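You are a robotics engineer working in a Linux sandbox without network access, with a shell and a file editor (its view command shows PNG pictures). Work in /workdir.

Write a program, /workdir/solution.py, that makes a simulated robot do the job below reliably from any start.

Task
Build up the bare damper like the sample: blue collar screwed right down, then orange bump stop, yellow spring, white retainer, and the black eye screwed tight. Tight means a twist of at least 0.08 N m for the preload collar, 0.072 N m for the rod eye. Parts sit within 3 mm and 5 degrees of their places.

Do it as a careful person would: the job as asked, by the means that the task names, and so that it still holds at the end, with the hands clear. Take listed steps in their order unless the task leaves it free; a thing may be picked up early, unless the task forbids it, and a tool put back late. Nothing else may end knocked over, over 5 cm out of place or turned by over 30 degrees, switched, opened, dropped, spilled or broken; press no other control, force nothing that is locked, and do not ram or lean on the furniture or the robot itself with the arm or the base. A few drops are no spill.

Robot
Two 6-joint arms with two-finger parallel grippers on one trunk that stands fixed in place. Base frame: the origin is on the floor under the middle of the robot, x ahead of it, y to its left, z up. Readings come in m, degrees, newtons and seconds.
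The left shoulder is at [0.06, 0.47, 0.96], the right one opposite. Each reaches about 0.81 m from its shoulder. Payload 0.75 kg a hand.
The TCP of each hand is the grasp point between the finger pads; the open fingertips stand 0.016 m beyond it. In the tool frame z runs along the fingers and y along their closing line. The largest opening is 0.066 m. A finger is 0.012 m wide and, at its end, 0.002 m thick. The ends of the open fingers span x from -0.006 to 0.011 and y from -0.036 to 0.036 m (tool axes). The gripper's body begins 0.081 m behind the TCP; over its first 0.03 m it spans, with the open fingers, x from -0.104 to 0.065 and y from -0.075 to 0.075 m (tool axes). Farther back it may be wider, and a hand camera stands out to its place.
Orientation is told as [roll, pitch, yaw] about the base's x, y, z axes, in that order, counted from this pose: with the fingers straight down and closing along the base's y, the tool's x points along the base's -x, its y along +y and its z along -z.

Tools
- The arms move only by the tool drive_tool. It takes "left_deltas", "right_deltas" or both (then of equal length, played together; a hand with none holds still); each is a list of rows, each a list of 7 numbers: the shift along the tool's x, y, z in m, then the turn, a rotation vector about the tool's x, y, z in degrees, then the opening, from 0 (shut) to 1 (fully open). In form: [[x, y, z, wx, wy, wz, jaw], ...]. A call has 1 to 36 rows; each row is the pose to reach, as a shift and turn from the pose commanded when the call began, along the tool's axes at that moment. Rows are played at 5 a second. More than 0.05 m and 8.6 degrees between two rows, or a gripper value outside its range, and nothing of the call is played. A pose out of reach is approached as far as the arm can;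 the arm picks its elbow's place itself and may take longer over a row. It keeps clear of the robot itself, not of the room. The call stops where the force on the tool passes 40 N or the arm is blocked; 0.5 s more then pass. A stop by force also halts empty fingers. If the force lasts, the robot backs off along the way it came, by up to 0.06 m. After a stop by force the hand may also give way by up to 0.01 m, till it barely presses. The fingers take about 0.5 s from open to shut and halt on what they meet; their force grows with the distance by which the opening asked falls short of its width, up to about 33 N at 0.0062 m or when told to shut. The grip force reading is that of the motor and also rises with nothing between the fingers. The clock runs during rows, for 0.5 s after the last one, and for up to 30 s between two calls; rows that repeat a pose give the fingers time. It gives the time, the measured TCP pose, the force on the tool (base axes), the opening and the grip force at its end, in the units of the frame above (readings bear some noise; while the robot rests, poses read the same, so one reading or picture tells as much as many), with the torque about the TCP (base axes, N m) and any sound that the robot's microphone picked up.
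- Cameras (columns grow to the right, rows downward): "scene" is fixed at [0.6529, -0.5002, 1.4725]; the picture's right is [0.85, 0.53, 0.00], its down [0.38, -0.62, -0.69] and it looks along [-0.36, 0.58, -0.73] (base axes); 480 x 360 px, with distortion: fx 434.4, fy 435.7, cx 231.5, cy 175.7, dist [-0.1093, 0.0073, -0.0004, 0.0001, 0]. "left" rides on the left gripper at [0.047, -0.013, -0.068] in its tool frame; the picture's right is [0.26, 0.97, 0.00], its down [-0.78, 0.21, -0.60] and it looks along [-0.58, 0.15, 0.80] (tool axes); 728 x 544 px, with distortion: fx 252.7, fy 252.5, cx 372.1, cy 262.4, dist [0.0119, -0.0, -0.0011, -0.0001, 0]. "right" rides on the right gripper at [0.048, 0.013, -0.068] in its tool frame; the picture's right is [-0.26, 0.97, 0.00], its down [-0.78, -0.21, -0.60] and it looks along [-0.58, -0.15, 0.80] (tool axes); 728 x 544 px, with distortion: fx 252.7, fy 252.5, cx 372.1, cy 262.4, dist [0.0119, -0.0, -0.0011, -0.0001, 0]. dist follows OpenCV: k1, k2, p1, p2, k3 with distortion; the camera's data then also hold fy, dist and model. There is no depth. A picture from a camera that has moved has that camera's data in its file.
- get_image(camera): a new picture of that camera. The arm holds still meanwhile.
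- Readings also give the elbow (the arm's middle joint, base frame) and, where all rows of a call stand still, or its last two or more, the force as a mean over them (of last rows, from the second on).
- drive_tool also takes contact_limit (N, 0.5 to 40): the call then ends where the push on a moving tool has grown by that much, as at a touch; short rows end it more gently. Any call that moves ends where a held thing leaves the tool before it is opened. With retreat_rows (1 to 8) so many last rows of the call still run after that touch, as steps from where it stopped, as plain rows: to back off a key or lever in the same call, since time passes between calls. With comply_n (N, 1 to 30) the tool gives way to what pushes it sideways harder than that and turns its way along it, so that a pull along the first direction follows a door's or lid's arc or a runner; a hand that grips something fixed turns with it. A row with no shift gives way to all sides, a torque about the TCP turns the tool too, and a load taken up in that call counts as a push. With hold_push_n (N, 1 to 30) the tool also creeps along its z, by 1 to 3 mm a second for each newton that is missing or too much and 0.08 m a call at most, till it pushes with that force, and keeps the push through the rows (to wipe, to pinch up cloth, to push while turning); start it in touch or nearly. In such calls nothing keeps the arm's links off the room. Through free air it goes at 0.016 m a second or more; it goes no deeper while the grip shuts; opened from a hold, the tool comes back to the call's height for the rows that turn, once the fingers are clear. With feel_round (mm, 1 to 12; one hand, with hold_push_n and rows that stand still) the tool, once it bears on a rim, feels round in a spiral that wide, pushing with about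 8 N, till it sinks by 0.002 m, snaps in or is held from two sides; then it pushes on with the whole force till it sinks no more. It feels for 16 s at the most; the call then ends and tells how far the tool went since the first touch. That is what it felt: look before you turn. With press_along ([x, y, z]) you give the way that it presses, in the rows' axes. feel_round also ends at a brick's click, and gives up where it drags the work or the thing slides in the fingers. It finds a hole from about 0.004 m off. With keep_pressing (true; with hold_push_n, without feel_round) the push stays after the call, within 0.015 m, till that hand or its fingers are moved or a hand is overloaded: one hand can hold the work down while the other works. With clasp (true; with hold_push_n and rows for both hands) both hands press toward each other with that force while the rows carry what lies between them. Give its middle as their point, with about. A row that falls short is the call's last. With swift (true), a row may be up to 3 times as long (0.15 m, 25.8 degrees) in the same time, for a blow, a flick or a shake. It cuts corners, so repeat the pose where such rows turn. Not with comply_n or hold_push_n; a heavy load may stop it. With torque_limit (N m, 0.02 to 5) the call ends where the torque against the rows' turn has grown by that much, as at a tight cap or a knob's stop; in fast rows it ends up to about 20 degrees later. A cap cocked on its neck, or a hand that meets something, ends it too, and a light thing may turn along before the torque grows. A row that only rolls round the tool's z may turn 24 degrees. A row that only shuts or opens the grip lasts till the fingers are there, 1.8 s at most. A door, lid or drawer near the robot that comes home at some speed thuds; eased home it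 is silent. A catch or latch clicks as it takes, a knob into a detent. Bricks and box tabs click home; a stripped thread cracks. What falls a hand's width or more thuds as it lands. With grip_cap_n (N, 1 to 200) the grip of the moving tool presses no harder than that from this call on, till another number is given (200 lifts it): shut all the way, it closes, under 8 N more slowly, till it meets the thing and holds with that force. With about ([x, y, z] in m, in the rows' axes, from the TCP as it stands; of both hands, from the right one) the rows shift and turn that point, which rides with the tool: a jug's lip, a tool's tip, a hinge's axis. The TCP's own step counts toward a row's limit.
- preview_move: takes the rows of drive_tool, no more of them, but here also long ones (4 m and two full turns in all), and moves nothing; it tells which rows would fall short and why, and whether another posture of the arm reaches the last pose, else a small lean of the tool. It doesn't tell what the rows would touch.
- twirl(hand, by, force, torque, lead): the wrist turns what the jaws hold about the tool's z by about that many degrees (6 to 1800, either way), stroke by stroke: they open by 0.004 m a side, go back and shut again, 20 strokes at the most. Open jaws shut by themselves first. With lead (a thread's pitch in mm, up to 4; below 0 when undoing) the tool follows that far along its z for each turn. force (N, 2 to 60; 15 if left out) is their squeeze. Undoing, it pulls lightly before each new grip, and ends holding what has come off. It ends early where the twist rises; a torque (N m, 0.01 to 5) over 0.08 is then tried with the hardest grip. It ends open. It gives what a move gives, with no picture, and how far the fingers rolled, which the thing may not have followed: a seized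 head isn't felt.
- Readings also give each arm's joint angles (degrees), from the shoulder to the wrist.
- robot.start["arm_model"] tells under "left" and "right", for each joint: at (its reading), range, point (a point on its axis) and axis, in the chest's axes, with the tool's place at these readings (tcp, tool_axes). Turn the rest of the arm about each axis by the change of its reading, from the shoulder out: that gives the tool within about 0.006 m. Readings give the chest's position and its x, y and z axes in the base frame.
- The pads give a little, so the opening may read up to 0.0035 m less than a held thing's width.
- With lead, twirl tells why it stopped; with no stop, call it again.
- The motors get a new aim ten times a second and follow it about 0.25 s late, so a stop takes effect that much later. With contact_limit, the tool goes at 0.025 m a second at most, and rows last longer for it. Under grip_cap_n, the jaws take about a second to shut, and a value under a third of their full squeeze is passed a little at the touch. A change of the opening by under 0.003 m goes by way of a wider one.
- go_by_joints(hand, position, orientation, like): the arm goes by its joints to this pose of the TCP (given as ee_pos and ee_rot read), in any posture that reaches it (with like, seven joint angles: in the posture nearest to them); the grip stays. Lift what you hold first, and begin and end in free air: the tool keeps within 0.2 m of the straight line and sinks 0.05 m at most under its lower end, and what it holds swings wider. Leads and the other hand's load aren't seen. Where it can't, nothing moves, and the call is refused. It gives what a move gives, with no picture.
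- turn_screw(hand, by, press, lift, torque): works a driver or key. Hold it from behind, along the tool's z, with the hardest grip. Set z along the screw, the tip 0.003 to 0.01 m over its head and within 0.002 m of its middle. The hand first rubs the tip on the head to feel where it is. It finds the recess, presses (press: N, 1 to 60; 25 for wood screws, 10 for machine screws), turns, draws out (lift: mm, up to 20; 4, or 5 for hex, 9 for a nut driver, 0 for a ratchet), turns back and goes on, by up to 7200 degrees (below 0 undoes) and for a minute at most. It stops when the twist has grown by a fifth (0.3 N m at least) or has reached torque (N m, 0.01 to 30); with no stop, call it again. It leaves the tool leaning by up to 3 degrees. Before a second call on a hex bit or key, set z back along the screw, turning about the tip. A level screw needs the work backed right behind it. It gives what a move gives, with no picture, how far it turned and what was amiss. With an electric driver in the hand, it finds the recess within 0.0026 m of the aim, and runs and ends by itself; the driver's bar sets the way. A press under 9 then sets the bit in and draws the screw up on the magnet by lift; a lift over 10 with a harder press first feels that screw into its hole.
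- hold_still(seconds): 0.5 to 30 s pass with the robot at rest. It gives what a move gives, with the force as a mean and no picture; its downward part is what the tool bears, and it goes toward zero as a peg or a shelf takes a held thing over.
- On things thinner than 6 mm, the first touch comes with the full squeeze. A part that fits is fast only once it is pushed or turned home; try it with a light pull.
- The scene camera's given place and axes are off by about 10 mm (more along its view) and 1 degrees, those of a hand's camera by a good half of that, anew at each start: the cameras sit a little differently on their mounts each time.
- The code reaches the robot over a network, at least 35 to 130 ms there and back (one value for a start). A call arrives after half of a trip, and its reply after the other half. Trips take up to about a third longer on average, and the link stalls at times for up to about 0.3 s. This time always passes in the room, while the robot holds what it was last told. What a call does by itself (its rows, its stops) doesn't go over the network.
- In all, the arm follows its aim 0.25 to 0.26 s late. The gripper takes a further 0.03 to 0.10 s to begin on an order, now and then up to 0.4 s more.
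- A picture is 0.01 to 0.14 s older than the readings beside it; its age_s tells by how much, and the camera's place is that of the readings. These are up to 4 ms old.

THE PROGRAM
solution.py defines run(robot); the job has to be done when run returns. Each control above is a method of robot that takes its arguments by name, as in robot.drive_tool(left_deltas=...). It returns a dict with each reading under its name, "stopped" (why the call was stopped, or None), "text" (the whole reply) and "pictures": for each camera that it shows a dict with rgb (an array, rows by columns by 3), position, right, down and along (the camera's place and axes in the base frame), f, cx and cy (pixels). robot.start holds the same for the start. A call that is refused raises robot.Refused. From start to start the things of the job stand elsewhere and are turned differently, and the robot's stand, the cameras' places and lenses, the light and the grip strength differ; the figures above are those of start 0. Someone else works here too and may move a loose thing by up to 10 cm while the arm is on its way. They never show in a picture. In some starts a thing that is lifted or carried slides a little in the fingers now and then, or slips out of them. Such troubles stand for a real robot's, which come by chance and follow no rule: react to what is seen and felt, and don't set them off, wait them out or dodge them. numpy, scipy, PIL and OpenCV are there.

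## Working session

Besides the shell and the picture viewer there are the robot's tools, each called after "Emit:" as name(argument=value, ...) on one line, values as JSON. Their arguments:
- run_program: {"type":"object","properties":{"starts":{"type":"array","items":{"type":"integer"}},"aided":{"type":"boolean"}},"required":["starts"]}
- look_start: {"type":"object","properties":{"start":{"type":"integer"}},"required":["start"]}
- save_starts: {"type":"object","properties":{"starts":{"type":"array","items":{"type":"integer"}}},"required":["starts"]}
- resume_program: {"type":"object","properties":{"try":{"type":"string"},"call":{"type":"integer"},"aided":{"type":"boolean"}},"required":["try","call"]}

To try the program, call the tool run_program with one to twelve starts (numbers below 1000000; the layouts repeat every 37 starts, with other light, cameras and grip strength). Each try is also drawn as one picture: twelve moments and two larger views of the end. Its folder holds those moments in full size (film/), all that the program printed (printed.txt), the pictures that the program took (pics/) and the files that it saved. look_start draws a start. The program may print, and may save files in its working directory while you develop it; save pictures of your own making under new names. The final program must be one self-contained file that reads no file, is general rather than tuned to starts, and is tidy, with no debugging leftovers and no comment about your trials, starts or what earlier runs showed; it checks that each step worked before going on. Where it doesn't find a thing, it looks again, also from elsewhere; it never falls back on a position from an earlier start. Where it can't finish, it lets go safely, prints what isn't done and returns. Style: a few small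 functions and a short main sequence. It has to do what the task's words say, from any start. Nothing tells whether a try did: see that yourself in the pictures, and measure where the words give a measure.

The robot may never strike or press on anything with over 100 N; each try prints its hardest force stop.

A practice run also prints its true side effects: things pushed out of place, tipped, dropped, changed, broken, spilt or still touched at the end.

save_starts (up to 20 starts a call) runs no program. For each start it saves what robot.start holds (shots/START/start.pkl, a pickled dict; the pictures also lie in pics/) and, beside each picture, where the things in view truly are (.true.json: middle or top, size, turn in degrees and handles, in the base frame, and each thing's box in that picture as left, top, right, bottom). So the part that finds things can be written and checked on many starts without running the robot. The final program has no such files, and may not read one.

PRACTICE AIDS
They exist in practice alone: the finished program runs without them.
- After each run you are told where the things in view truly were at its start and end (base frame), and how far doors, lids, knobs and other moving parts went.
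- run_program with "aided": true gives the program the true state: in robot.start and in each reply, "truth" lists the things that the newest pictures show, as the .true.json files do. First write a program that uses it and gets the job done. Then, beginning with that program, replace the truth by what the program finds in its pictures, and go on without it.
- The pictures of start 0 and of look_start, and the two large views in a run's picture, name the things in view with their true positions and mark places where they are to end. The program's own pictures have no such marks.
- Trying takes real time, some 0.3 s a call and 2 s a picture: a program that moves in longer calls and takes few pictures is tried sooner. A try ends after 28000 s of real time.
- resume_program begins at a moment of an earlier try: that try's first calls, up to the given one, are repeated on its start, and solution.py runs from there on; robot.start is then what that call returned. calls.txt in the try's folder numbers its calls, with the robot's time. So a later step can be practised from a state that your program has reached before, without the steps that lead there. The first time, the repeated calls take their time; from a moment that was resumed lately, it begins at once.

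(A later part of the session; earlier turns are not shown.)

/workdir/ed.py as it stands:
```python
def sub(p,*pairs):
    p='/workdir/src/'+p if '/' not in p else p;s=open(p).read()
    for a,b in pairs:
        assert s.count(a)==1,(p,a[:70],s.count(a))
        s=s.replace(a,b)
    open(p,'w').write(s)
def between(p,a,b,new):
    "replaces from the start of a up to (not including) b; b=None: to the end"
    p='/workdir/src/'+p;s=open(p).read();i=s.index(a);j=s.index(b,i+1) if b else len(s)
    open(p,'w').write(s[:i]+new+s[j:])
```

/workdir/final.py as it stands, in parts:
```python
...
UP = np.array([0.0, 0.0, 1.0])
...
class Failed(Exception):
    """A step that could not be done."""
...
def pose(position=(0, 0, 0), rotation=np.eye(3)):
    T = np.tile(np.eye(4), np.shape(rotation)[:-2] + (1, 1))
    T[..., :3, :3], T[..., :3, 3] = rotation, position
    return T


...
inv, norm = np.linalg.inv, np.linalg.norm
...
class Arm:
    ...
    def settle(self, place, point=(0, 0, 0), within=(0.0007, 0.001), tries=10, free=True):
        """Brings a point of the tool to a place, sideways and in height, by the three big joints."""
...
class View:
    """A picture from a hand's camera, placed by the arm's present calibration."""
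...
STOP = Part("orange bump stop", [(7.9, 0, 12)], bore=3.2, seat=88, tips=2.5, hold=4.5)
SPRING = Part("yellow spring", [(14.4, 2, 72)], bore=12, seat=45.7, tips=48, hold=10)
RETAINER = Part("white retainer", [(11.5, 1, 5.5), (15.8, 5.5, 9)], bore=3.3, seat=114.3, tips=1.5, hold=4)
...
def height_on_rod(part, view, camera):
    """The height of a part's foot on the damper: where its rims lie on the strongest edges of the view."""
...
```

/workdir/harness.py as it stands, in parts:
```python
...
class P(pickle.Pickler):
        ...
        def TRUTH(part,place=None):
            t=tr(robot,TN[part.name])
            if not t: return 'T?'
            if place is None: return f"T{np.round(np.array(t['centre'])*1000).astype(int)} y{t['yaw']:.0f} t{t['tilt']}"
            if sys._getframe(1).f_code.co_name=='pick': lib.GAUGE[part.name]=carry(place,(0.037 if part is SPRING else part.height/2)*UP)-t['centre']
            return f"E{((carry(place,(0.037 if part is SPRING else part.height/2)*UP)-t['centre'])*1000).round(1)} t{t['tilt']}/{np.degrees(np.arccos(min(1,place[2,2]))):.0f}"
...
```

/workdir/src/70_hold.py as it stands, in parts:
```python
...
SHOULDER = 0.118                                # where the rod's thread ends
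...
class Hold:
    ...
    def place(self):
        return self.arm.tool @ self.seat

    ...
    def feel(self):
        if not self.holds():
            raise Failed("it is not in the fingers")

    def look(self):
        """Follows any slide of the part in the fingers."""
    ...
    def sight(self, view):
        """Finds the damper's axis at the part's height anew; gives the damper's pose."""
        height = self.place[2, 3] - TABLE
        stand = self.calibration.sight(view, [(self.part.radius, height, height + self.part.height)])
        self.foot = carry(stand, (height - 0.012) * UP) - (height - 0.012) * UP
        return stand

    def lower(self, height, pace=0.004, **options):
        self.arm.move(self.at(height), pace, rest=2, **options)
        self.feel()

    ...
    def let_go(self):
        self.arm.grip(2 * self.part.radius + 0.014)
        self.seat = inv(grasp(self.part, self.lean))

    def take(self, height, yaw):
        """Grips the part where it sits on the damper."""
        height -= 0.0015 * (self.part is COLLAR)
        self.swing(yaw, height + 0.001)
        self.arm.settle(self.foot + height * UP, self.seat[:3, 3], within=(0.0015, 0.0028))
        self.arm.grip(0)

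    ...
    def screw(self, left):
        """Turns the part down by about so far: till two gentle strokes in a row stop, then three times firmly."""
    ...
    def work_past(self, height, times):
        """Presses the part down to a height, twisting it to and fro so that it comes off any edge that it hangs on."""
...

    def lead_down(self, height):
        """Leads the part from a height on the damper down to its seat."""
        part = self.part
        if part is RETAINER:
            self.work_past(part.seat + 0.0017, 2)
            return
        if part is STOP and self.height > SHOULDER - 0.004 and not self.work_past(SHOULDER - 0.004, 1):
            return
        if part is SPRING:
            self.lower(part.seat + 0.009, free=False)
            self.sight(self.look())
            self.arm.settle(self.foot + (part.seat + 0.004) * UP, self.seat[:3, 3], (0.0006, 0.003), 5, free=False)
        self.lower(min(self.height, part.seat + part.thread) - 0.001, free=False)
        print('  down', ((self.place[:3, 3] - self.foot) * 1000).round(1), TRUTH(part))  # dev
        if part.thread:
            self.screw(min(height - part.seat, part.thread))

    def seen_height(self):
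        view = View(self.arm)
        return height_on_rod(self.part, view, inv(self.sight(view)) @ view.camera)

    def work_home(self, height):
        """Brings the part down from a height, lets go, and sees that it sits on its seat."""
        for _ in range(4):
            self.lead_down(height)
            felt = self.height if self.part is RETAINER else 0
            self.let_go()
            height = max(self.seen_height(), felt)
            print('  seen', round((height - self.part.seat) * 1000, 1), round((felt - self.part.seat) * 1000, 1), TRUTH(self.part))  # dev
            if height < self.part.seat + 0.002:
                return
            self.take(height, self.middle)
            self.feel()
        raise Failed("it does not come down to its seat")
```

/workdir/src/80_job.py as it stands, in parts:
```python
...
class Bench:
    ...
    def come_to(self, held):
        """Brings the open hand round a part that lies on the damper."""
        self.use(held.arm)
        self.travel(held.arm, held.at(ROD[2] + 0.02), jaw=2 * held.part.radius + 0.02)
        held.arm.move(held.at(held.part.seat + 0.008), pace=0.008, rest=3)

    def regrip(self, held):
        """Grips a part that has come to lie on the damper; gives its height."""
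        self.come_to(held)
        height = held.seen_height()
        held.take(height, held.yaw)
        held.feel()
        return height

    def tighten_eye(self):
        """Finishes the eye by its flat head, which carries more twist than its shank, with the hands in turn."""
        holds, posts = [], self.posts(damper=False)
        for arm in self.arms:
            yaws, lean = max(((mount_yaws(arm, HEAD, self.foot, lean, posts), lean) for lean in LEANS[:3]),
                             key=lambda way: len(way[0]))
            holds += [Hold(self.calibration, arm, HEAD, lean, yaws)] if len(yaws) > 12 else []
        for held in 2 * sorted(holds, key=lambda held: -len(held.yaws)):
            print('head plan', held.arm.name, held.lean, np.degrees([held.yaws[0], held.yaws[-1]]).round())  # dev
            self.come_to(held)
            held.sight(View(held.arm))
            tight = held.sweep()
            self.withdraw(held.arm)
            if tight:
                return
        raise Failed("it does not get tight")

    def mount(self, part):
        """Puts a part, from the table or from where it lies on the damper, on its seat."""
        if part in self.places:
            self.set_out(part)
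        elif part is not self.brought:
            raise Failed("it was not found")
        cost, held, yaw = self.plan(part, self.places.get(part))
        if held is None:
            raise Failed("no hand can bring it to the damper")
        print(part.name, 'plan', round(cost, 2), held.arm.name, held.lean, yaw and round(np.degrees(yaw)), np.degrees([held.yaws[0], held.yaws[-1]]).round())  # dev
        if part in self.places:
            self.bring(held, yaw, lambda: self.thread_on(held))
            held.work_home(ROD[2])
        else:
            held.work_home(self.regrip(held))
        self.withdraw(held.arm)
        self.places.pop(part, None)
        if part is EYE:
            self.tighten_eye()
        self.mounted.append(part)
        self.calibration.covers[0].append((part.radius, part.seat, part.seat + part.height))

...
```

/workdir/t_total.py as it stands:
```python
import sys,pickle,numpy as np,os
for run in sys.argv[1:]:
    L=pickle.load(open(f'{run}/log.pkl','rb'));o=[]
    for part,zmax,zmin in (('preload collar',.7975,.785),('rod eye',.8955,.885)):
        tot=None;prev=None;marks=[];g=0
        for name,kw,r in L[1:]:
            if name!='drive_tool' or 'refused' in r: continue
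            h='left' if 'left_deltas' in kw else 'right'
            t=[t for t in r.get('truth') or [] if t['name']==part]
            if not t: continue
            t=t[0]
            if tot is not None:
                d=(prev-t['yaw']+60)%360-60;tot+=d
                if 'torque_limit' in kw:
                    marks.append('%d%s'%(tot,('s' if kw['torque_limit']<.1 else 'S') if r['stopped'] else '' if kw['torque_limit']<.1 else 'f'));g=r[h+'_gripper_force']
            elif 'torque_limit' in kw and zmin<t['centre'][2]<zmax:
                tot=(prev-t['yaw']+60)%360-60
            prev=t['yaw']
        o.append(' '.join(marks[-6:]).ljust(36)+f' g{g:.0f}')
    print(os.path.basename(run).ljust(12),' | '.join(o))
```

Emit:
run_program(starts=[79,80,81,82,83,84,85,86], aided=true)

```text
start 79: the program ran to its end; ended at 803 s after 402 calls; force stops 0; side effects: none; picture: runs/035_start79/film.png
truly, at the start (base frame, m): bump stop middle [0.348, 0.093, 0.756], turned 144.0 degrees; coil spring middle [0.436, 0.145, 0.787], turned 154.0 degrees; spring retainer middle [0.383, 0.017, 0.754], turned 24.0 degrees; preload collar middle [0.467, 0.065, 0.754], turned -137.0 degrees; rod eye middle [0.289, -0.031, 0.765], turned -175.0 degrees; narrow model wheel middle [0.575, -0.185, 0.771], turned -40.0 degrees; model shock absorber middle [0.567, 0.0, 0.757], turned -90.0 degrees; model shock absorber middle [0.567, 0.035, 0.757], turned -90.0 degrees; wheel nut middle [0.565, 0.09, 0.78], turned -120.0 degrees; shock absorber rod middle [0.592, 0.0, 0.757], slid to -0.0 (shut 0.0, open 0.011); shock absorber rod middle [0.592, 0.035, 0.757], slid to -0.0 (shut 0.0, open 0.011); hub carrier middle [0.567, 0.089, 0.766], turned -120.0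 degrees; wide model wheel middle [0.58, -0.29, 0.776], turned -90.0 degrees; tester switch middle [0.64, 0.06, 0.78], slid to 0.0 (shut 0.0, open 0.01); hub carrier middle [0.568, 0.136, 0.766], turned -70.0 degrees; tester knob middle [0.67, 0.055, 0.782], turned to 45.0 degrees (shut 0.0, open 135.0)
truly, at the end (base frame, m): bump stop middle [0.435, -0.09, 0.844], turned 159.0 degrees; coil spring middle [0.435, -0.09, 0.833], turned 170.0 degrees; spring retainer middle [0.435, -0.09, 0.869], turned 48.0 degrees; preload collar middle [0.435, -0.09, 0.791], turned -170.0 degrees; rod eye middle [0.435, -0.09, 0.889], turned -69.0 degrees; cooling head middle [0.41, -0.505, 0.764], turned -90.0 degrees; cylinder liner middle [0.39, -0.575, 0.755], turned -90.0 degrees; silencer middle [0.515, -0.478, 0.757], turned -90.0 degrees; wide model wheel middle [0.58, -0.29, 0.776], turned -90.0 degrees
truly, parts that move: shock absorber rod slides from 0 (shut) to 11 (open) mm: -0 at the start, -0 to -0 on the way, -0 at the end; tester switch slides from 0 (shut) to 10 (open) mm: 0 at the start, 0 to 0 on the way, 0 at the end; tester knob turns from 0 (shut) to 135 (open) degrees: 45 at the start, 45 to 45 on the way, 45 at the end; servo arm turns from -70 (shut) to 70 (open) degrees: 20 at the start, 20 to 20 on the way, 20 at the end
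collar T[435 -90 791] y-170 t0 | stop T[435 -90 844] y159 t0 | spring T[435 -90 833] y170 t0 | retainer T[435 -90 869] y48 t0 | eye T[435 -90 889] y-69 t0

start 80: the program ran to its end; ended at 767 s after 397 calls; force stops 0; side effects: none; picture: runs/035_start80/film.png
truly, at the start (base frame, m): bump stop middle [0.393, -0.007, 0.756], turned -110.0 degrees; coil spring middle [0.463, 0.005, 0.787], turned 108.0 degrees; spring retainer middle [0.461, -0.237, 0.754], turned 89.0 degrees; preload collar middle [0.506, -0.064, 0.754], turned -166.0 degrees; rod eye middle [0.382, -0.229, 0.765], turned -159.0 degrees; wheel nut middle [0.615, 0.04, 0.78], turned -120.0 degrees; wheel nut middle [0.615, 0.085, 0.78], turned -70.0 degrees; hub carrier middle [0.617, 0.038, 0.766], turned -120.0 degrees; hub carrier middle [0.618, 0.086, 0.766], turned -70.0 degrees; model shock absorber middle [0.617, -0.015, 0.757], turned -90.0 degrees; model shock absorber middle [0.617, -0.05, 0.757], turned -90.0 degrees; shock absorber rod middle [0.642, -0.015, 0.757], slid to -0.0 (shut 0.0, open 0.011)
truly, at the end (base frame, m): bump stop middle [0.485, -0.14, 0.844], turned -97.0 degrees; coil spring middle [0.485, -0.14, 0.833], turned 87.0 degrees; spring retainer middle [0.485, -0.14, 0.869], turned 93.0 degrees; preload collar middle [0.485, -0.14, 0.791], turned 84.0 degrees; rod eye middle [0.485, -0.14, 0.889], turned 150.0 degrees; cooling head middle [0.46, -0.555, 0.764], turned -90.0 degrees; cylinder liner middle [0.44, -0.625, 0.755], turned -90.0 degrees
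truly, parts that move: shock absorber rod slides from 0 (shut) to 11 (open) mm: -0 at the start, -0 to -0 on the way, -0 at the end; tester switch slides from 0 (shut) to 10 (open) mm: 0 at the start, 0 to 0 on the way, 0 at the end; tester knob turns from 0 (shut) to 135 (open) degrees: 45 at the start, 45 to 45 on the way, 45 at the end; servo arm turns from -70 (shut) to 70 (open) degrees: 20 at the start, 20 to 20 on the way, 20 at the end; top desk cabinet drawer slides from 0 (shut) to 315 (open) mm: 0 at the start, 0 to 0 on the way, 0 at the end
collar T[ 485 -140  791] y84 t0 | stop T[ 485 -140  844] y-97 t0 | spring T[ 485 -140  833] y87 t0 | retainer T[ 485 -140  869] y93 t0 | eye T[ 485 -140  889] y150 t0

start 81: the program ran to its end; ended at 871 s after 411 calls; force stops 0; side effects: none; picture: runs/035_start81/film.png
truly, at the start (base frame, m): bump stop middle [0.324, 0.1, 0.756], turned 142.0 degrees; coil spring middle [0.497, 0.148, 0.787], turned 178.0 degrees; spring retainer middle [0.461, -0.078, 0.754], turned -38.0 degrees; preload collar middle [0.51, 0.097, 0.754], turned -178.0 degrees; rod eye middle [0.349, -0.107, 0.765], turned 16.0 degrees; narrow model wheel middle [0.575, -0.085, 0.771], turned -40.0 degrees; wide model wheel middle [0.58, -0.19, 0.776], turned -90.0 degrees; hub carrier middle [0.567, 0.189, 0.766], turned -120.0 degrees; model shock absorber middle [0.567, 0.135, 0.757], turned -90.0 degrees; model shock absorber middle [0.567, 0.1, 0.757], turned -90.0 degrees; hub carrier middle [0.568, 0.236, 0.766], turned -70.0 degrees; shock absorber rod middle [0.592, 0.135, 0.757], slid to -0.0 (shut 0.0, open 0.011); shock absorber rod middle [0.592, 0.1, 0.757], slid to -0.0 (shut 0.0, open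 0.011); cooling head middle [0.41, -0.405, 0.764], turned -90.0 degrees; tester switch middle [0.64, 0.16, 0.78], slid to 0.0 (shut 0.0, open 0.01); silencer middle [0.515, -0.378, 0.757], turned -90.0 degrees
truly, at the end (base frame, m): bump stop middle [0.435, 0.01, 0.844], turned 141.0 degrees; coil spring middle [0.435, 0.009, 0.833], turned 138.0 degrees; spring retainer middle [0.435, 0.01, 0.869], turned 27.0 degrees; preload collar middle [0.435, 0.01, 0.791], turned -160.0 degrees; rod eye middle [0.435, 0.01, 0.889], turned -46.0 degrees; cooling head middle [0.41, -0.405, 0.764], turned -90.0 degrees; cylinder liner middle [0.39, -0.475, 0.755], turned -90.0 degrees; silencer middle [0.515, -0.378, 0.757], turned -90.0 degrees
truly, parts that move: shock absorber rod slides from 0 (shut) to 11 (open) mm: -0 at the start, -0 to -0 on the way, -0 at the end; tester switch slides from 0 (shut) to 10 (open) mm: 0 at the start, 0 to 0 on the way, 0 at the end; tester knob turns from 0 (shut) to 135 (open) degrees: 45 at the start, 45 to 45 on the way, 45 at the end; servo arm turns from -70 (shut) to 70 (open) degrees: 20 at the start, 20 to 20 on the way, 20 at the end
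collar T[435  10 791] y-160 t0 | stop T[435  10 844] y141 t0 | spring T[435   9 833] y138 t0 | retainer T[435  10 869] y27 t0 | eye T[435  10 889] y-46 t0

start 82: the program ran to its end; ended at 864 s after 417 calls; force stops 0; side effects: none; picture: runs/035_start82/film.png
truly, at the start (base frame, m): bump stop middle [0.294, 0.051, 0.756], turned 130.0 degrees; coil spring middle [0.451, 0.218, 0.787], turned -142.0 degrees; spring retainer middle [0.391, -0.06, 0.754], turned 134.0 degrees; preload collar middle [0.449, 0.118, 0.754], turned 126.0 degrees; rod eye middle [0.326, -0.1, 0.765], turned 68.0 degrees; wheel nut middle [0.565, 0.19, 0.78], turned -120.0 degrees; hub carrier middle [0.568, 0.236, 0.766], turned -70.0 degrees; hub carrier middle [0.567, 0.189, 0.766], turned -120.0 degrees; narrow model wheel middle [0.575, -0.085, 0.771], turned -40.0 degrees; model shock absorber middle [0.567, 0.135, 0.757], turned -90.0 degrees; wide model wheel middle [0.58, -0.19, 0.776], turned -90.0 degrees; model shock absorber middle [0.567, 0.1, 0.757], turned -90.0 degrees; shock absorber rod middle [0.592, 0.135, 0.757], slid to -0.0 (shut 0.0, open 0.011); shock absorber rod middle [0.592, 0.1, 0.757], slid to -0.0 (shut 0.0, open 0.011); tester switch middle [0.64, 0.16, 0.78], slid to 0.0 (shut 0.0, open 0.01); drive shaft middle [0.628, 0.31, 0.753], turned -94.0 degrees
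truly, at the end (base frame, m): bump stop middle [0.435, 0.01, 0.844], turned -107.0 degrees; coil spring middle [0.435, 0.01, 0.833], turned -169.0 degrees; spring retainer middle [0.435, 0.01, 0.869], turned 123.0 degrees; preload collar middle [0.435, 0.01, 0.791], turned 26.0 degrees; rod eye middle [0.435, 0.01, 0.889], turned -11.0 degrees; cooling head middle [0.41, -0.405, 0.764], turned -90.0 degrees; cylinder liner middle [0.39, -0.475, 0.755], turned -90.0 degrees; silencer middle [0.515, -0.378, 0.757], turned -90.0 degrees
truly, parts that move: shock absorber rod slides from 0 (shut) to 11 (open) mm: -0 at the start, -0 to -0 on the way, -0 at the end; tester switch slides from 0 (shut) to 10 (open) mm: 0 at the start, 0 to 0 on the way, 0 at the end; servo arm turns from -70 (shut) to 70 (open) degrees: 20 at the start, 20 to 20 on the way, 20 at the end; tester knob turns from 0 (shut) to 135 (open) degrees: 45 at the start, 45 to 45 on the way, 45 at the end; top desk cabinet drawer slides from 0 (shut) to 315 (open) mm: 0 at the start, 0 to 0 on the way, 0 at the end
!! call 40 blue collar: it is not where it was hand z0.7986 T[409 154 754] y127 t0
collar T[435  10 791] y26 t0 | stop T[435  10 844] y-107 t0 | spring T[435  10 833] y-169 t0 | retainer T[435  10 869] y123 t0 | eye T[435  10 889] y-11 t0

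start 83: the program ran to its end; ended at 1057 s after 554 calls; force stops 0; side effects: none; picture: runs/035_start83/film.png
truly, at the start (base frame, m): bump stop middle [0.407, -0.007, 0.756], turned 24.0 degrees; coil spring middle [0.418, 0.041, 0.787], turned 96.0 degrees; spring retainer middle [0.388, -0.112, 0.754], turned 10.0 degrees; preload collar middle [0.377, 0.092, 0.754], turned 6.0 degrees; rod eye middle [0.372, -0.035, 0.765], turned 115.0 degrees; wide model wheel middle [0.63, -0.24, 0.776], turned -90.0 degrees; cooling head middle [0.46, -0.455, 0.764], turned -90.0 degrees; narrow model wheel middle [0.625, -0.135, 0.771], turned -40.0 degrees; silencer middle [0.565, -0.428, 0.757], turned -90.0 degrees; wheel nut middle [0.615, 0.14, 0.78], turned -120.0 degrees; wheel nut middle [0.615, 0.185, 0.78], turned -70.0 degrees; cylinder liner middle [0.44, -0.525, 0.755], turned -90.0 degrees; hub carrier middle [0.618, 0.138, 0.766], turned -120.0 degrees; hub carrier middle [0.618, 0.186, 0.766], turned -70.0 degrees; model shock absorber middle [0.617, 0.085, 0.757], turned -90.0 degrees; wide model wheel middle [0.735, -0.24, 0.776], turned -65.0 degrees
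truly, at the end (base frame, m): bump stop middle [0.485, -0.04, 0.844], turned 72.0 degrees; coil spring middle [0.485, -0.039, 0.833], turned 93.0 degrees; spring retainer middle [0.485, -0.04, 0.869], turned -87.0 degrees; preload collar middle [0.485, -0.04, 0.791], turned 41.0 degrees; rod eye middle [0.485, -0.04, 0.889], turned 22.0 degrees; cooling head middle [0.46, -0.455, 0.764], turned -90.0 degrees; cylinder liner middle [0.44, -0.525, 0.755], turned -90.0 degrees; silencer middle [0.565, -0.428, 0.757], turned -90.0 degrees
truly, parts that move: shock absorber rod slides from 0 (shut) to 11 (open) mm: -0 at the start, -0 to -0 on the way, -0 at the end; tester switch slides from 0 (shut) to 10 (open) mm: 0 at the start, 0 to 0 on the way, 0 at the end; tester knob turns from 0 (shut) to 135 (open) degrees: 45 at the start, 45 to 45 on the way, 45 at the end; servo arm turns from -70 (shut) to 70 (open) degrees: 20 at the start, 20 to 20 on the way, 20 at the end; top desk cabinet drawer slides from 0 (shut) to 315 (open) mm: 0 at the start, 0 to 0 on the way, 0 at the end
!! call 363 white retainer: it does not come down to its seat hand z0.8888 T[485 -40 870] y-135 t0
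collar T[485 -40 791] y41 t0 | stop T[485 -40 844] y72 t0 | spring T[485 -39 833] y93 t0 | retainer T[485 -40 869] y-87 t0 | eye T[485 -40 889] y22 t0

start 84: the program ran to its end; ended at 861 s after 429 calls; force stops 0; side effects: none; picture: runs/035_start84/film.png
truly, at the start (base frame, m): bump stop middle [0.318, 0.037, 0.756], turned 158.0 degrees; coil spring middle [0.402, -0.052, 0.787], turned -101.0 degrees; spring retainer middle [0.346, -0.323, 0.754], turned -147.0 degrees; preload collar middle [0.335, -0.105, 0.754], turned 67.0 degrees; rod eye middle [0.363, -0.271, 0.765], turned 126.0 degrees; wheel nut middle [0.565, 0.04, 0.78], turned -120.0 degrees; wheel nut middle [0.565, 0.085, 0.78], turned -70.0 degrees; model shock absorber middle [0.567, -0.015, 0.757], turned -90.0 degrees; hub carrier middle [0.567, 0.039, 0.766], turned -120.0 degrees; model shock absorber middle [0.567, -0.05, 0.757], turned -90.0 degrees; hub carrier middle [0.568, 0.086, 0.766], turned -70.0 degrees; shock absorber rod middle [0.592, -0.015, 0.757], slid to -0.0 (shut 0.0, open 0.011); shock absorber rod middle [0.592, -0.05, 0.757], slid to -0.0 (shut 0.0, open 0.011); cooling head middle [0.41, -0.555, 0.764], turned -90.0 degrees; tester switch middle [0.64, 0.01, 0.78], slid to 0.0 (shut 0.0, open 0.01); wide model wheel middle [0.58, -0.34, 0.776], turned -90.0 degrees
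truly, at the end (base frame, m): bump stop middle [0.435, -0.14, 0.844], turned -151.0 degrees; coil spring middle [0.435, -0.14, 0.833], turned -117.0 degrees; spring retainer middle [0.435, -0.14, 0.869], turned 152.0 degrees; preload collar middle [0.435, -0.14, 0.791], turned 13.0 degrees; rod eye middle [0.435, -0.14, 0.889], turned 81.0 degrees; cooling head middle [0.41, -0.555, 0.764], turned -90.0 degrees; cylinder liner middle [0.39, -0.625, 0.755], turned -90.0 degrees; silencer middle [0.515, -0.528, 0.757], turned -90.0 degrees; wide model wheel middle [0.58, -0.34, 0.776], turned -90.0 degrees
truly, parts that move: shock absorber rod slides from 0 (shut) to 11 (open) mm: -0 at the start, -0 to -0 on the way, -0 at the end; tester switch slides from 0 (shut) to 10 (open) mm: 0 at the start, 0 to 0 on the way, 0 at the end; tester knob turns from 0 (shut) to 135 (open) degrees: 45 at the start, 45 to 45 on the way, 45 at the end; servo arm turns from -70 (shut) to 70 (open) degrees: 20 at the start, 20 to 20 on the way, 20 at the end; top desk cabinet drawer slides from 0 (shut) to 315 (open) mm: 0 at the start, 0 to 0 on the way, 0 at the end; second desk cabinet drawer slides from 0 (shut) to 315 (open) mm: 0 at the start, 0 to 0 on the way, 0 at the end
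!! call 135 orange bump stop: it is not where it was hand z0.7925 T[299 -21 756] y156 t0
collar T[ 435 -140  791] y13 t0 | stop T[ 435 -140  844] y-151 t0 | spring T[ 435 -140  833] y-117 t0 | retainer T[ 435 -140  869] y152 t0 | eye T[ 435 -140  889] y81 t0

start 85: the program ran to its end; ended at 824 s after 450 calls; force stops 0; side effects: none; picture: runs/035_start85/film.png
truly, at the start (base frame, m): bump stop middle [0.387, 0.034, 0.756], turned 115.0 degrees; coil spring middle [0.398, 0.214, 0.787], turned 138.0 degrees; spring retainer middle [0.394, -0.189, 0.754], turned 61.0 degrees; preload collar middle [0.449, 0.088, 0.754], turned 82.0 degrees; rod eye middle [0.39, -0.051, 0.765], turned -131.0 degrees; narrow model wheel middle [0.625, -0.085, 0.771], turned -40.0 degrees; wide model wheel middle [0.63, -0.19, 0.776], turned -90.0 degrees; cooling head middle [0.46, -0.405, 0.764], turned -90.0 degrees; silencer middle [0.565, -0.378, 0.757], turned -90.0 degrees
truly, at the end (base frame, m): bump stop middle [0.485, 0.01, 0.844], turned 178.0 degrees; coil spring middle [0.484, 0.01, 0.833], turned 152.0 degrees; spring retainer middle [0.485, 0.01, 0.869], turned -143.0 degrees; preload collar middle [0.485, 0.01, 0.791], turned 26.0 degrees; rod eye middle [0.485, 0.01, 0.889], turned 162.0 degrees; cooling head middle [0.46, -0.405, 0.764], turned -90.0 degrees; cylinder liner middle [0.44, -0.475, 0.755], turned -90.0 degrees; silencer middle [0.565, -0.378, 0.757], turned -90.0 degrees
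truly, parts that move: shock absorber rod slides from 0 (shut) to 11 (open) mm: -0 at the start, -0 to -0 on the way, -0 at the end; tester switch slides from 0 (shut) to 10 (open) mm: 0 at the start, 0 to 0 on the way, 0 at the end; servo arm turns from -70 (shut) to 70 (open) degrees: 20 at the start, 20 to 20 on the way, 20 at the end; tester knob turns from 0 (shut) to 135 (open) degrees: 45 at the start, 45 to 45 on the way, 45 at the end; top desk cabinet drawer slides from 0 (shut) to 315 (open) mm: 0 at the start, 0 to 0 on the way, 0 at the end
!! call 191 yellow spring: it slid in the fingers hand z0.8349 T[398 214 787] y128 t0
collar T[485  10 791] y26 t0 | stop T[485  10 844] y178 t0 | spring T[484  10 833] y152 t0 | retainer T[485  10 869] y-143 t0 | eye T[485  10 889] y162 t0

start 86: the program ran to its end; ended at 790 s after 406 calls; force stops 0; side effects: none; picture: runs/035_start86/film.png
truly, at the start (base frame, m): bump stop middle [0.46, 0.026, 0.756], turned 102.0 degrees; coil spring middle [0.364, 0.11, 0.787], turned -163.0 degrees; spring retainer middle [0.481, -0.142, 0.754], turned -147.0 degrees; preload collar middle [0.443, 0.077, 0.754], turned 60.0 degrees; rod eye middle [0.412, -0.101, 0.765], turned -79.0 degrees; hub carrier middle [0.617, 0.139, 0.766], turned -120.0 degrees; model shock absorber middle [0.617, 0.085, 0.757], turned -90.0 degrees; hub carrier middle [0.618, 0.186, 0.766], turned -70.0 degrees; model shock absorber middle [0.617, 0.05, 0.757], turned -90.0 degrees; shock absorber rod middle [0.642, 0.085, 0.757], slid to -0.0 (shut 0.0, open 0.011); shock absorber rod middle [0.642, 0.05, 0.757], slid to -0.0 (shut 0.0, open 0.011); tester switch middle [0.69, 0.11, 0.78], slid to 0.0 (shut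 0.0, open 0.01)
truly, at the end (base frame, m): bump stop middle [0.485, -0.04, 0.844], turned 102.0 degrees; coil spring middle [0.485, -0.04, 0.833], turned 171.0 degrees; spring retainer middle [0.485, -0.04, 0.869], turned -34.0 degrees; preload collar middle [0.485, -0.04, 0.791], turned 36.0 degrees; rod eye middle [0.485, -0.04, 0.889], turned 176.0 degrees; cooling head middle [0.46, -0.455, 0.764], turned -90.0 degrees; silencer middle [0.565, -0.428, 0.757], turned -90.0 degrees
truly, parts that move: shock absorber rod slides from 0 (shut) to 11 (open) mm: -0 at the start, -0 to -0 on the way, -0 at the end; tester switch slides from 0 (shut) to 10 (open) mm: 0 at the start, 0 to 0 on the way, 0 at the end; tester knob turns from 0 (shut) to 135 (open) degrees: 45 at the start, 45 to 45 on the way, 45 at the end; servo arm turns from -70 (shut) to 70 (open) degrees: 20 at the start, 20 to 20 on the way, 20 at the end
collar T[485 -40 791] y36 t0 | stop T[485 -40 844] y102 t0 | spring T[485 -40 833] y171 t0 | retainer T[485 -40 869] y-34 t0 | eye T[485 -40 889] y176 t0
```

```bash
cd /workdir; grep -E "head" runs/035_*/dbg.txt | sed 's/runs.035_start//; s/.dbg.txt//; s/T\[[^]]*\]//g; s/ t0//g' | cut -c1-120; python t_total.py runs/035_*; sed -n '/white retainer plan/,/black rod eye plan/p' runs/035_start83/dbg.txt | cut -c1-170
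```

```text
79:head plan right 25 [-64. 156.]
79:  head 0.0116 0.0067 130   y-51  y-50
79:  head 0.0068 0.0071 107   y-50  y-69
80:head plan right 25 [-72. 148.]
80:  head 0.0139 0.0142 124   y-165  y-180
80:  head 0.0145 0.0142 98   y-179  y180
80:  head 0.014 0.0135 74   y180  y169
80:  head 0.0137 0.0148 49   y168  y164
80:  head 0.0147 0.0135 23   y164  y164
80:  head 0.0129 0.0069 -2   y165  y174
80:  head 0.0067 0.0067 -26   y175  y159
80:  head 0.0068 0.0069 -35 stop  y158  y150
81:head plan left 25 [-126.   24.]
81:  head 0.0145 0.0068 -1   y-26  y1
81:  head 0.007 0.0071 -25   y1  y-23
81:  head 0.0065 0.0066 -49   y-23  y-46
82:head plan left 35 [-131.   29.]
82:  head 0.0112 0.0068 5   y5  y6
82:  head 0.0065 0.0072 -19   y6  y-11
83:head plan right 35 [-25. 115.]
83:  head 0.0147 0.0125 90   y57  y57
83:  head 0.0122 0.0065 66   y58  y68
83:  head 0.0064 0.0068 42   y68  y46
83:  head 0.0065 0.0068 18   y45  y22
84:head plan right 25 [-69. 151.]
84:  head 0.013 0.0072 126   y116  y121
84:  head 0.0069 0.007 102   y125  y104
84:  head 0.0066 0.0068 78   y103  y81
85:head plan left 35 [-107.   13.]
85:  head 0.0067 0.0068 -11   y-169  y172
85:  head 0.0069 0.0067 -21 stop  y171  y162
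86:head plan right 35 [-25. 115.]
86:  head 0.0144 0.0147 91   y-143  y-162
86:  head 0.0146 0.014 66   y-162  y-163
86:  head 0.0142 0.0068 40   y-163  y-144
86:  head 0.0067 0.0067 16   y-141  y-162
86:  head 0.0067 0.0068 -8   y-162  y176
035_start79  1467s 1467S 1467f 1467f 1467f 1467f  g28 | 1543s 1543S 1567f 1572f 1570f 1589f  g28
035_start80  1440f 1440f 1440f 1432f 1440f 1440S  g29 | 1499f 1504f 1504f 1494f 1509f 1518S  g29
035_start81  1440f 1440S 1440S 1439f 1440f 1440f  g29 | 1495f 1498S 1499S 1472f 1496f 1519f  g29
035_start82  1516s 1516f 1516S 1516f 1516f 1516f  g24 | 1470s 1509f 1511S 1526f 1524f 1541f  g24
035_start83  1440S 1440f 1440f 1440f 1440f 1440f  g32 | 1480S 1487f 1487f 1476f 1498f 1522f  g32
035_start84  1452S 1453S 1453S 1453f 1453f 1453f  g33 | 1476S 1500S 1504S 1498f 1515f 1538f  g33
035_start85  1491s 1491S 1491S 1491S 1491f 1491S  g33 | 1469s 1482S 1483S 1483S 1502f 1512S  g33
035_start86  1440S 1441f 1441f 1423f 1441f 1441f  g33 | 1497S 1516f 1517f 1498f 1516f 1538f  g33
white retainer plan 0.28 right 25 62 [-20. 110.]
  place [1.] E[ 0.6 -1.4  1.2] t0/0
  place [1. 1.] E[ 0.7 -1.2  0.9] t0/0
  place [1.   1.   0.89] E[ 0.9 -0.9  0.4] t0/0
  grip [ 0.4 -0.  -0.7  7.8 -6.8 -1.4] 0.0312
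  in hand 0.2 [0.  0.4 0.3] -0.4 E[ 0.9 -0.2  0.4] t1/1
  in hand -0.3 [-0.6 -0.2 -0.1] -0.5 E[ 1.5 -1.   0.6] t0/0
  peck [0. 0.] [ -1.6   0.1 137. ] [ -1.8  -0.1 135.5]
  peck [0. 0.] [ -1.6   0.1 137. ] [ -1.6   0.1 132.6]
  peck [0. 0.] [ -1.6   0.1 137. ] [ -1.5   0.1 132.6]
  peck [ 0.7 -0. ] [  1.1   1.7 140.9] [  1.3   2.  132.7]
  peck [ 0.7 -0. ] [  1.1   1.7 140.9] [  1.7   2.2 132.7]
  peck [ 0.7 -0. ] [  1.1   1.7 140.9] [  2.3   2.3 132.5]
  in hand 0.7 [-0.5  0.1  0.9] 0.4 E[ 1.3 -1.4 -0.3] t1/0
  peck [-0.3 -1. ] [  0.4  -1.  138.7] [  1.   -1.3 133.7]
  peck [-0.3 -1. ] [  0.4  -1.  138.7] [  1.2  -1.3 133.7]
  peck [-0.3 -1. ] [  0.4  -1.  138.7] [  1.6  -1.3 133.7]
  peck [-1.1 -0.4] [ -1.7  -0.5 139. ] [ -2.2  -1.2 133.7]
  peck [-1.1 -0.4] [ -1.7  -0.5 139. ] [ -1.8  -1.3 133.7]
  peck [-1.1 -0.4] [ -1.7  -0.5 139. ] [ -1.7  -1.3 133.7]
  in hand 0.2 [-0.2  0.1  0.2] 0.6 E[ 0.4 -1.4  0.3] t1/1
  peck [-0.3  0.2] [  0.2   0.3 139. ] [ -0.   -0.6 135. ]
  peck [-0.3  0.2] [  0.2   0.3 139. ] [ -0.7  -0.6 131.6]
  peck [-0.3  0.2] [  0.2   0.3 139. ] [ -1.2  -0.1 127.1]
  sway 0.7 [ -0.2  -0.2 122.9] T[485 -41 878] y-15 t1
  twist [  0.2  -0.  117.5] [-15.5, -13.2, 2.1] T[485 -40 873] y15 t2 T[485 -40 833] y85 t1
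  twist [  0.5   1.2 118. ] [-12.0, -14.8, 3.2] T[485 -40 873] y-44 t2 T[485 -40 833] y85 t1
  twist [  0.4   0.3 118.1] [-13.0, -9.8, 2.3] T[485 -40 873] y15 t1 T[485 -40 833] y85 t0
  twist [  0.6   1.3 118. ] [-9.5, -13.1, 4.1] T[485 -40 873] y-44 t2 T[485 -40 833] y85 t1
  twist [  0.4   0.6 118.1] [-17.0, -12.7, 4.9] T[485 -40 873] y15 t1 T[485 -40 833] y85 t0
  twist [  1.    0.6 117.9] [-10.9, -13.5, 5.3] T[485 -40 873] y-44 t2 T[485 -40 833] y85 t0
  twist [  0.9   0.9 118.1] [-15.2, -13.3, 5.0] T[485 -40 873] y15 t1 T[485 -40 833] y85 t0
  twist [  1.4   1.2 118.1] [-15.5, -19.2, 7.6] T[486 -40 873] y-44 t1 T[485 -40 833] y85 t1
  twist [  0.8   1.3 117.9] [-18.5, -17.0, 10.4] T[485 -40 872] y15 t0 T[485 -40 833] y86 t0
  twist [  1.8   1.4 118.1] [-15.0, -18.0, 8.9] T[486 -40 872] y-44 t1 T[485 -40 833] y85 t0
  seen 3.8 3.8 T[485 -40 869] y-44 t0
  twist [  0.2   0.  116.7] [-16.1, -12.3, 1.2] T[485 -40 869] y-14 t0 T[485 -40 833] y87 t0
  twist [  0.4   0.3 116.8] [-10.2, -14.3, 0.7] T[485 -40 870] y-73 t0 T[485 -41 833] y75 t0
  twist [  0.5   0.3 116.7] [-13.8, -12.3, 2.8] T[485 -40 870] y-14 t1 T[485 -40 833] y79 t0
  twist [  0.6   0.4 117. ] [-10.7, -13.8, 2.5] T[485 -40 870] y-73 t0 T[485 -41 833] y69 t0
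  twist [  0.5   0.5 116.9] [-14.7, -11.8, 2.2] T[485 -40 870] y-14 t0 T[485 -40 833] y96 t0
  twist [  1.    0.7 117. ] [-13.2, -16.2, 5.7] T[485 -40 869] y-73 t0 T[486 -40 833] y73 t0
  twist [  0.7   1.1 116.9] [-15.9, -13.4, 5.3] T[485 -40 870] y-15 t0 T[485 -40 833] y96 t0
  twist [  1.1   1.2 116.8] [-14.7, -17.6, 6.2] T[485 -40 869] y-74 t0 T[485 -40 833] y70 t0
  twist [  1.1   1.4 116.7] [-17.5, -16.0, 7.3] T[485 -40 869] y-15 t0 T[485 -40 833] y90 t0
  twist [  1.7   0.9 116.7] [-13.9, -16.6, 8.1] T[485 -40 870] y-74 t1 T[485 -40 833] y71 t0
  seen 2.4 2.4 T[485 -40 869] y-74 t0
  twist [  0.7  -0.  118.4] [-11.8, -9.6, 0.2] T[485 -40 870] y-46 t2 T[486 -40 833] y77 t0
  twist [  0.4   0.2 118.4] [-9.7, -12.8, 2.0] T[485 -40 870] y-105 t2 T[485 -40 833] y70 t0
  twist [  0.5  -0.1 118.5] [-12.3, -9.6, 2.8] T[485 -40 870] y-46 t1 T[486 -40 833] y93 t0
  twist [  0.9   0.3 118.6] [-12.4, -16.3, 5.5] T[485 -40 870] y-105 t2 T[485 -41 833] y47 t0
  twist [  0.9   0.7 118.5] [-10.1, -9.4, 4.8] T[485 -40 870] y-45 t1 T[486 -40 833] y98 t0
  twist [  1.3   0.8 118.5] [-11.7, -15.0, 5.3] T[485 -40 870] y-105 t2 T[485 -41 833] y69 t0
  twist [  1.1   0.9 118.4] [-16.1, -14.7, 6.6] T[485 -40 870] y-46 t1 T[486 -40 833] y99 t0
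  twist [  1.5   0.7 118.5] [-12.9, -15.9, 7.9] T[485 -40 870] y-105 t2 T[485 -41 833] y75 t0
  twist [  1.2   1.2 118.1] [-13.0, -10.9, 7.8] T[485 -40 870] y-46 t1 T[486 -41 833] y103 t0
  twist [  1.7   0.7 118.5] [-12.6, -15.3, 7.3] T[485 -40 870] y-105 t2 T[486 -40 833] y99 t0
  seen 4.2 4.2 T[485 -40 870] y-105 t0
  twist [  0.1   0.4 118.6] [-11.7, -9.9, 0.9] T[485 -40 870] y-75 t1 T[485 -40 833] y101 t1
  twist [  0.4   0.8 118.3] [-9.6, -13.2, 1.5] T[485 -40 869] y-135 t0 T[485 -40 833] y80 t0
  twist [  0.3   0.8 118.4] [-13.4, -10.4, 2.7] T[485 -40 870] y-75 t1 T[484 -40 833] y102 t0
  twist [  0.5   0.8 118.6] [-9.0, -12.7, 3.6] T[485 -40 869] y-135 t0 T[485 -40 833] y99 t0
  twist [  0.9   0.9 118.6] [-12.0, -9.3, 5.6] T[485 -40 870] y-75 t1 T[485 -39 833] y103 t0
  twist [  1.    1.1 118.6] [-9.4, -13.4, 3.2] T[485 -40 869] y-135 t0 T[485 -39 833] y98 t0
  twist [  1.    1.4 118.6] [-14.6, -13.0, 5.9] T[485 -40 870] y-75 t1 T[485 -40 833] y123 t0
  twist [  1.6   0.9 118.7] [-12.2, -15.0, 6.4] T[485 -40 869] y-135 t0 T[486 -40 833] y90 t0
  twist [  0.8   1.7 118.8] [-12.6, -11.0, 8.3] T[485 -40 870] y-76 t1 T[484 -40 833] y128 t0
  twist [  1.8   1.  118.6] [-12.8, -16.6, 9.8] T[485 -40 869] y-135 t0 T[486 -40 833] y88 t0
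  seen 4.3 4.3 T[485 -40 870] y-135 t0
The white retainer: it does not come down to its seat.
!! call 363 white retainer: it does not come down to its seat hand z0.8888 T[485 -40 870] y-135 t0
  stock white retainer 0.01 E[ 135.   426.  -115.5] t0/0
  stock black rod eye 0.86 E[ 2. -1.  0.] t0/0
white retainer plan 0.12 right 25 None [-20. 110.]
  twist [  0.6  -0.7 116.4] [-11.5, -9.9, 2.4] T[485 -40 869] y-105 t0 T[486 -39 833] y93 t0
  twist [ -0.3   0.3 116.2] [-8.2, -13.4, 2.2] T[485 -40 869] y-165 t0 T[485 -40 833] y71 t0
  twist [  0.5  -0.2 116.1] [-12.5, -11.1, 4.5] T[485 -40 870] y-105 t0 T[485 -40 833] y93 t0
  twist [  0.1   0.7 116.1] [-10.5, -14.0, 4.8] T[485 -40 870] y-166 t0 T[485 -40 833] y73 t0
  twist [  0.7   0.2 115.8] [-12.2, -10.1, 4.5] T[485 -40 870] y-106 t0 T[485 -40 833] y100 t0
  twist [ -0.2   0.6 116. ] [-8.2, -13.2, 1.0] T[485 -40 870] y-165 t0 T[484 -40 833] y79 t0
  twist [  1.    0.7 115.8] [-14.8, -13.0, 6.3] T[485 -40 869] y-106 t0 T[485 -39 833] y95 t0
  seen 1.5 1.5 T[485 -40 869] y-106 t0
black rod eye plan 0.35 right 25 54 [-20. 110.]
```

```bash
cd /workdir; cat t_ret3.py; cat logs.py; ls runs/035_start83/pics | head -3; ls runs/035_start83/pics | wc -l; grep -c . /dev/null; for r in runs/03*; do echo -n "$(basename $r) "; sed -n '/white retainer plan/,/black rod eye plan/p' $r/dbg.txt | grep seen | awk '{printf "%s/%s/%s ", $2,$3,$(NF-2)}'; echo; done
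```

```text
from t_ret2 import *
import t_ret2
# free-shape fit: mean radial / height residuals at the true depth
for part,scan in((RETAINER,[(15.6,5.5,9),(15.8,5.5,9),(16,5.5,9),(15.8,5,9),(15.8,6,9),(15.8,5.5,9.5)]),(COLLAR,[(16.7,0,8.8),(16.8,0,8.8),(16.8,0,9),(16.8,0,8.5),(16.8,0,8)]),(STOP,[(8,0,12),(7.9,0,12),(7.9,0,11.7),(8,0,12.3)])):
    D=[d for d in ALL if d['part']==part.name]
    for ring in scan:
        part.rings[-1]=np.array(ring)/1000;part.height=part.rings[-1,2]
        for label,im in(('lin',lambda v:v.linear),('col',lambda v:v.colour.astype(np.float32))):
            E=[];res=[]
            for d in D:
                v=d['view'];S,found=fit(part,v,d['after'],0.0015,im(v),0)
                R=d['true'][:3,:3];h=part.height/2*UP
                E.append((carry(S,h)-carry(d['true'],h))@R*1000);res.append(np.median(abs(misfit(v,inv(S)@v.mount,found))))
            E=np.array(E);print(part.name,ring,label,E.mean(0).round(2),E.std(0).round(2),np.mean(res).round(3))
import pickle,glob,numpy as np
from PIL import Image
np.set_printoptions(precision=3,suppress=True,linewidth=200)
def load(run):
    """list of (name,kw,reply) with rgb restored"""
    L=pickle.load(open(f'/workdir/runs/{run}/log.pkl','rb'))
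    files=[f for f in sorted(glob.glob(f'/workdir/runs/{run}/pics/*.png'),key=lambda f:int(f.split('/')[-1].split('_')[0])) if not f.split('/')[-1].startswith('000')]
    G=[e for e in L if e[0]=='get_image'];files=files[len(files)-len(G):]
    for e,f in zip(G,files):
        c=e[1]['camera'];assert c in f
        e[2]['pictures'][c]['rgb']=np.array(Image.open(f).convert('RGB'));e[2]['file']=f
    return L
def shots(L):
    last=L[0][2];out=[]
    for n,kw,r in L:
        if n=='get_image': out.append((kw['camera'],last,r['pictures'][kw['camera']],r.get('truth')))
        elif n!='note' and 'time' in r: last=r
    return out
SURVEY=[f'008_start{i}' for i in [0,1,2,3,5,7,9,17,20,28]]
000_left.json
000_left.png
000_right.json
152
0
030_start38 0.3/0.2/869] 
030_start40 -0.2/-0.2/869] 
030_start42 0.2/0.2/870] 
030_start46 0.5/0.3/869] 
030_start54 0.0/-0.2/870] 
030_start57 -0.8/-0.8/869] 
030_start65 0.3/0.1/869] 
030_start66 -0.2/-0.2/869] 
031_start47 0.1/0.1/870] 
031_start57 -0.3/-0.3/869] 
032_start57 
033_start39 
033_start57 0.3/-0.2/869] 
033_start66 0.2/0.2/869] 
033_start68 0.8/0.1/869] 
033_start69 0.5/0.3/869] 
033_start71 0.2/0.2/870] 
033_start72 0.3/-0.4/870] 
033_start73 0.3/-0.1/869] 
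034_start39 0.5/0.4/869] 
034_start66 0.3/0.3/869] 
034_start73 0.4/0.4/870] 
034_start74 0.0/-0.6/869] 
034_start75 0.3/0.3/869] 
034_start76 0.3/0.3/869] 
034_start77 0.5/0.5/869] 
034_start78 -0.4/-0.4/870] 
035_start79 0.4/0.4/869] 
035_start80 0.3/0.3/869] 
035_start81 0.0/0.0/869] 
035_start82 0.2/0.2/869] 
035_start83 3.8/3.8/869] 2.4/2.4/869] 4.2/4.2/870] 4.3/4.3/870] 1.5/1.5/869] 
035_start84 0.3/0.3/870] 
035_start85 0.4/0.4/869] 
035_start86 0.2/0.2/869] sed: can't read runs/032_start57/dbg.txt: No such file or directory
```

```bash
cd /workdir; python - <<'E'
from ed import *
between('70_hold.py','    def lead_down',None,'''    def lead_down(self, height):
        """Leads the part from a height on the damper down to its seat; False if it is felt to hang on the way."""
        part = self.part
        if part is RETAINER:
            return self.work_past(part.seat + 0.0017, 2 if height > SHOULDER else 6)
        if part is STOP and self.height > SHOULDER - 0.004 and not self.work_past(SHOULDER - 0.004, 1):
            return False
        if part is SPRING:
            self.lower(part.seat + 0.009, free=False)
            self.sight(self.look())
            self.arm.settle(self.foot + (part.seat + 0.004) * UP, self.seat[:3, 3], (0.0006, 0.003), 5, free=False)
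        self.lower(min(self.height, part.seat + part.thread) - 0.001, free=False)
        print('  down', ((self.place[:3, 3] - self.foot) * 1000).round(1), TRUTH(part))  # dev
        if part.thread:
            self.screw(min(height - part.seat, part.thread))
        return True

    def seen_height(self):
        view = View(self.arm)
        return height_on_rod(self.part, view, inv(self.sight(view)) @ view.camera)

    def regrip(self, height):
        """Takes hold of the part again where it is seen to lie on the damper."""
        self.take(height, self.middle)
        self.feel()
        self.seat = self.seat @ pose((height - self.height) * UP)

    def work_home(self, height):
        """Brings the part down from a height, lets go, and sees that it sits on its seat."""
        for _ in range(4):
            down = self.lead_down(height)
            felt = self.height  # dev
            self.let_go()
            height = self.seen_height()
            print('  seen', down, round((height - self.part.seat) * 1000, 1), round((felt - self.part.seat) * 1000, 1), TRUTH(self.part))  # dev
            if down and height < self.part.seat + 0.002:
                return
            self.regrip(height)
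        raise Failed("it does not come down to its seat")
''')
between('80_job.py','    def regrip','    def tighten_eye','')
sub('80_job.py',('''        else:
            held.work_home(self.regrip(held))
''','''        else:
            self.come_to(held)
            height = held.seen_height()
            held.regrip(height)
            held.work_home(height)
'''))
E
python build.py; awk 'length>120{print FILENAME": "FNR": "length": "$0}' final.py; grep -h -A3 "twist" runs/03[345]*/dbg.txt | grep -B2 -A1 "down" | head -20
```

```text
/workdir/final.py 1361 lines
final.py: 630: 128:             edges.append(circle(radius, height, facing + (far if behind else near)) * [1, 1, 1, *[-above * (-1) ** behind] * 3])
final.py: 659: 126:     inner, outer = middle + 0.7 * (pixels - middle), pixels + unit(pixels - middle) * 0.004 * view.focus / norm(camera[:3, 3])
final.py: 752: 121:     support = [steps[0] @ abs(normals[:, 1]) for steps, normals in (scores(pose(-rise * UP) @ camera) for rise in rises)]
final.py: 766: 127:         terms = [soften(misfit(view, inv(placed(x)) @ camera, f), scale) * f[:, 7] for (view, camera), f in zip(sights, found)]
final.py: 826: 128: HAND = np.vstack([lattice((-20, 8, 35), range(-75, 76, 15), (-78, -100)), lattice((45, 58, 70), (-30, -10, 10, 30), (-62, -90)),
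final.py: 1029: 131:                 angle, stopped = self.stroke(deg(60) if stopped or left < 0 else np.pi, 0.003 if count < 3 else 0.001, 7.5, GENTLE)
  twist [ -0.1   0.8 111.6] [-8.3, -6.8, 0.4] T[ 435 -140  868] y45 t0 T[308  91 787] y58 t0
  down [ 0.3  1.2 89.9] T[ 435 -140  847] y45 t1
  seen -1.3 -88.0 T[ 435 -140  844] y45 t0
--
  twist [  0.3   1.  116.9] [-14.5, -14.9, 3.7] T[477  -3 874] y-63 t1 T[501  75 787] y-65 t0
  twist [  0.5   0.7 109.4] [-9.9, -15.4, 0.4] T[477  -3 866] y-122 t1 T[501  75 787] y-65 t0
  down [ 0.6 -0.  89.4] T[477  -4 846] y-121 t1
  seen -0.8 -88.0 T[477  -3 844] y-121 t0
--
--
  twist [  0.2   1.2 111.7] [-14.7, -8.7, 1.3] T[ 535 -140  868] y-75 t0 T[507 126 787] y87 t0
  down [-0.6 -0.1 89.9] T[ 535 -140  847] y-75 t1
  seen -0.8 -88.0 T[ 535 -140  844] y-75 t0
--
--
  twist [  0.2   0.5 111.9] [-7.2, 9.0, 0.5] T[435  60 868] y29 t1 T[409 264 787] y-94 t0
  down [ 0.3  0.4 89.1] T[435  60 846] y29 t1
  seen -0.8 -88.0 T[435  60 844] y29 t0
--
--
```

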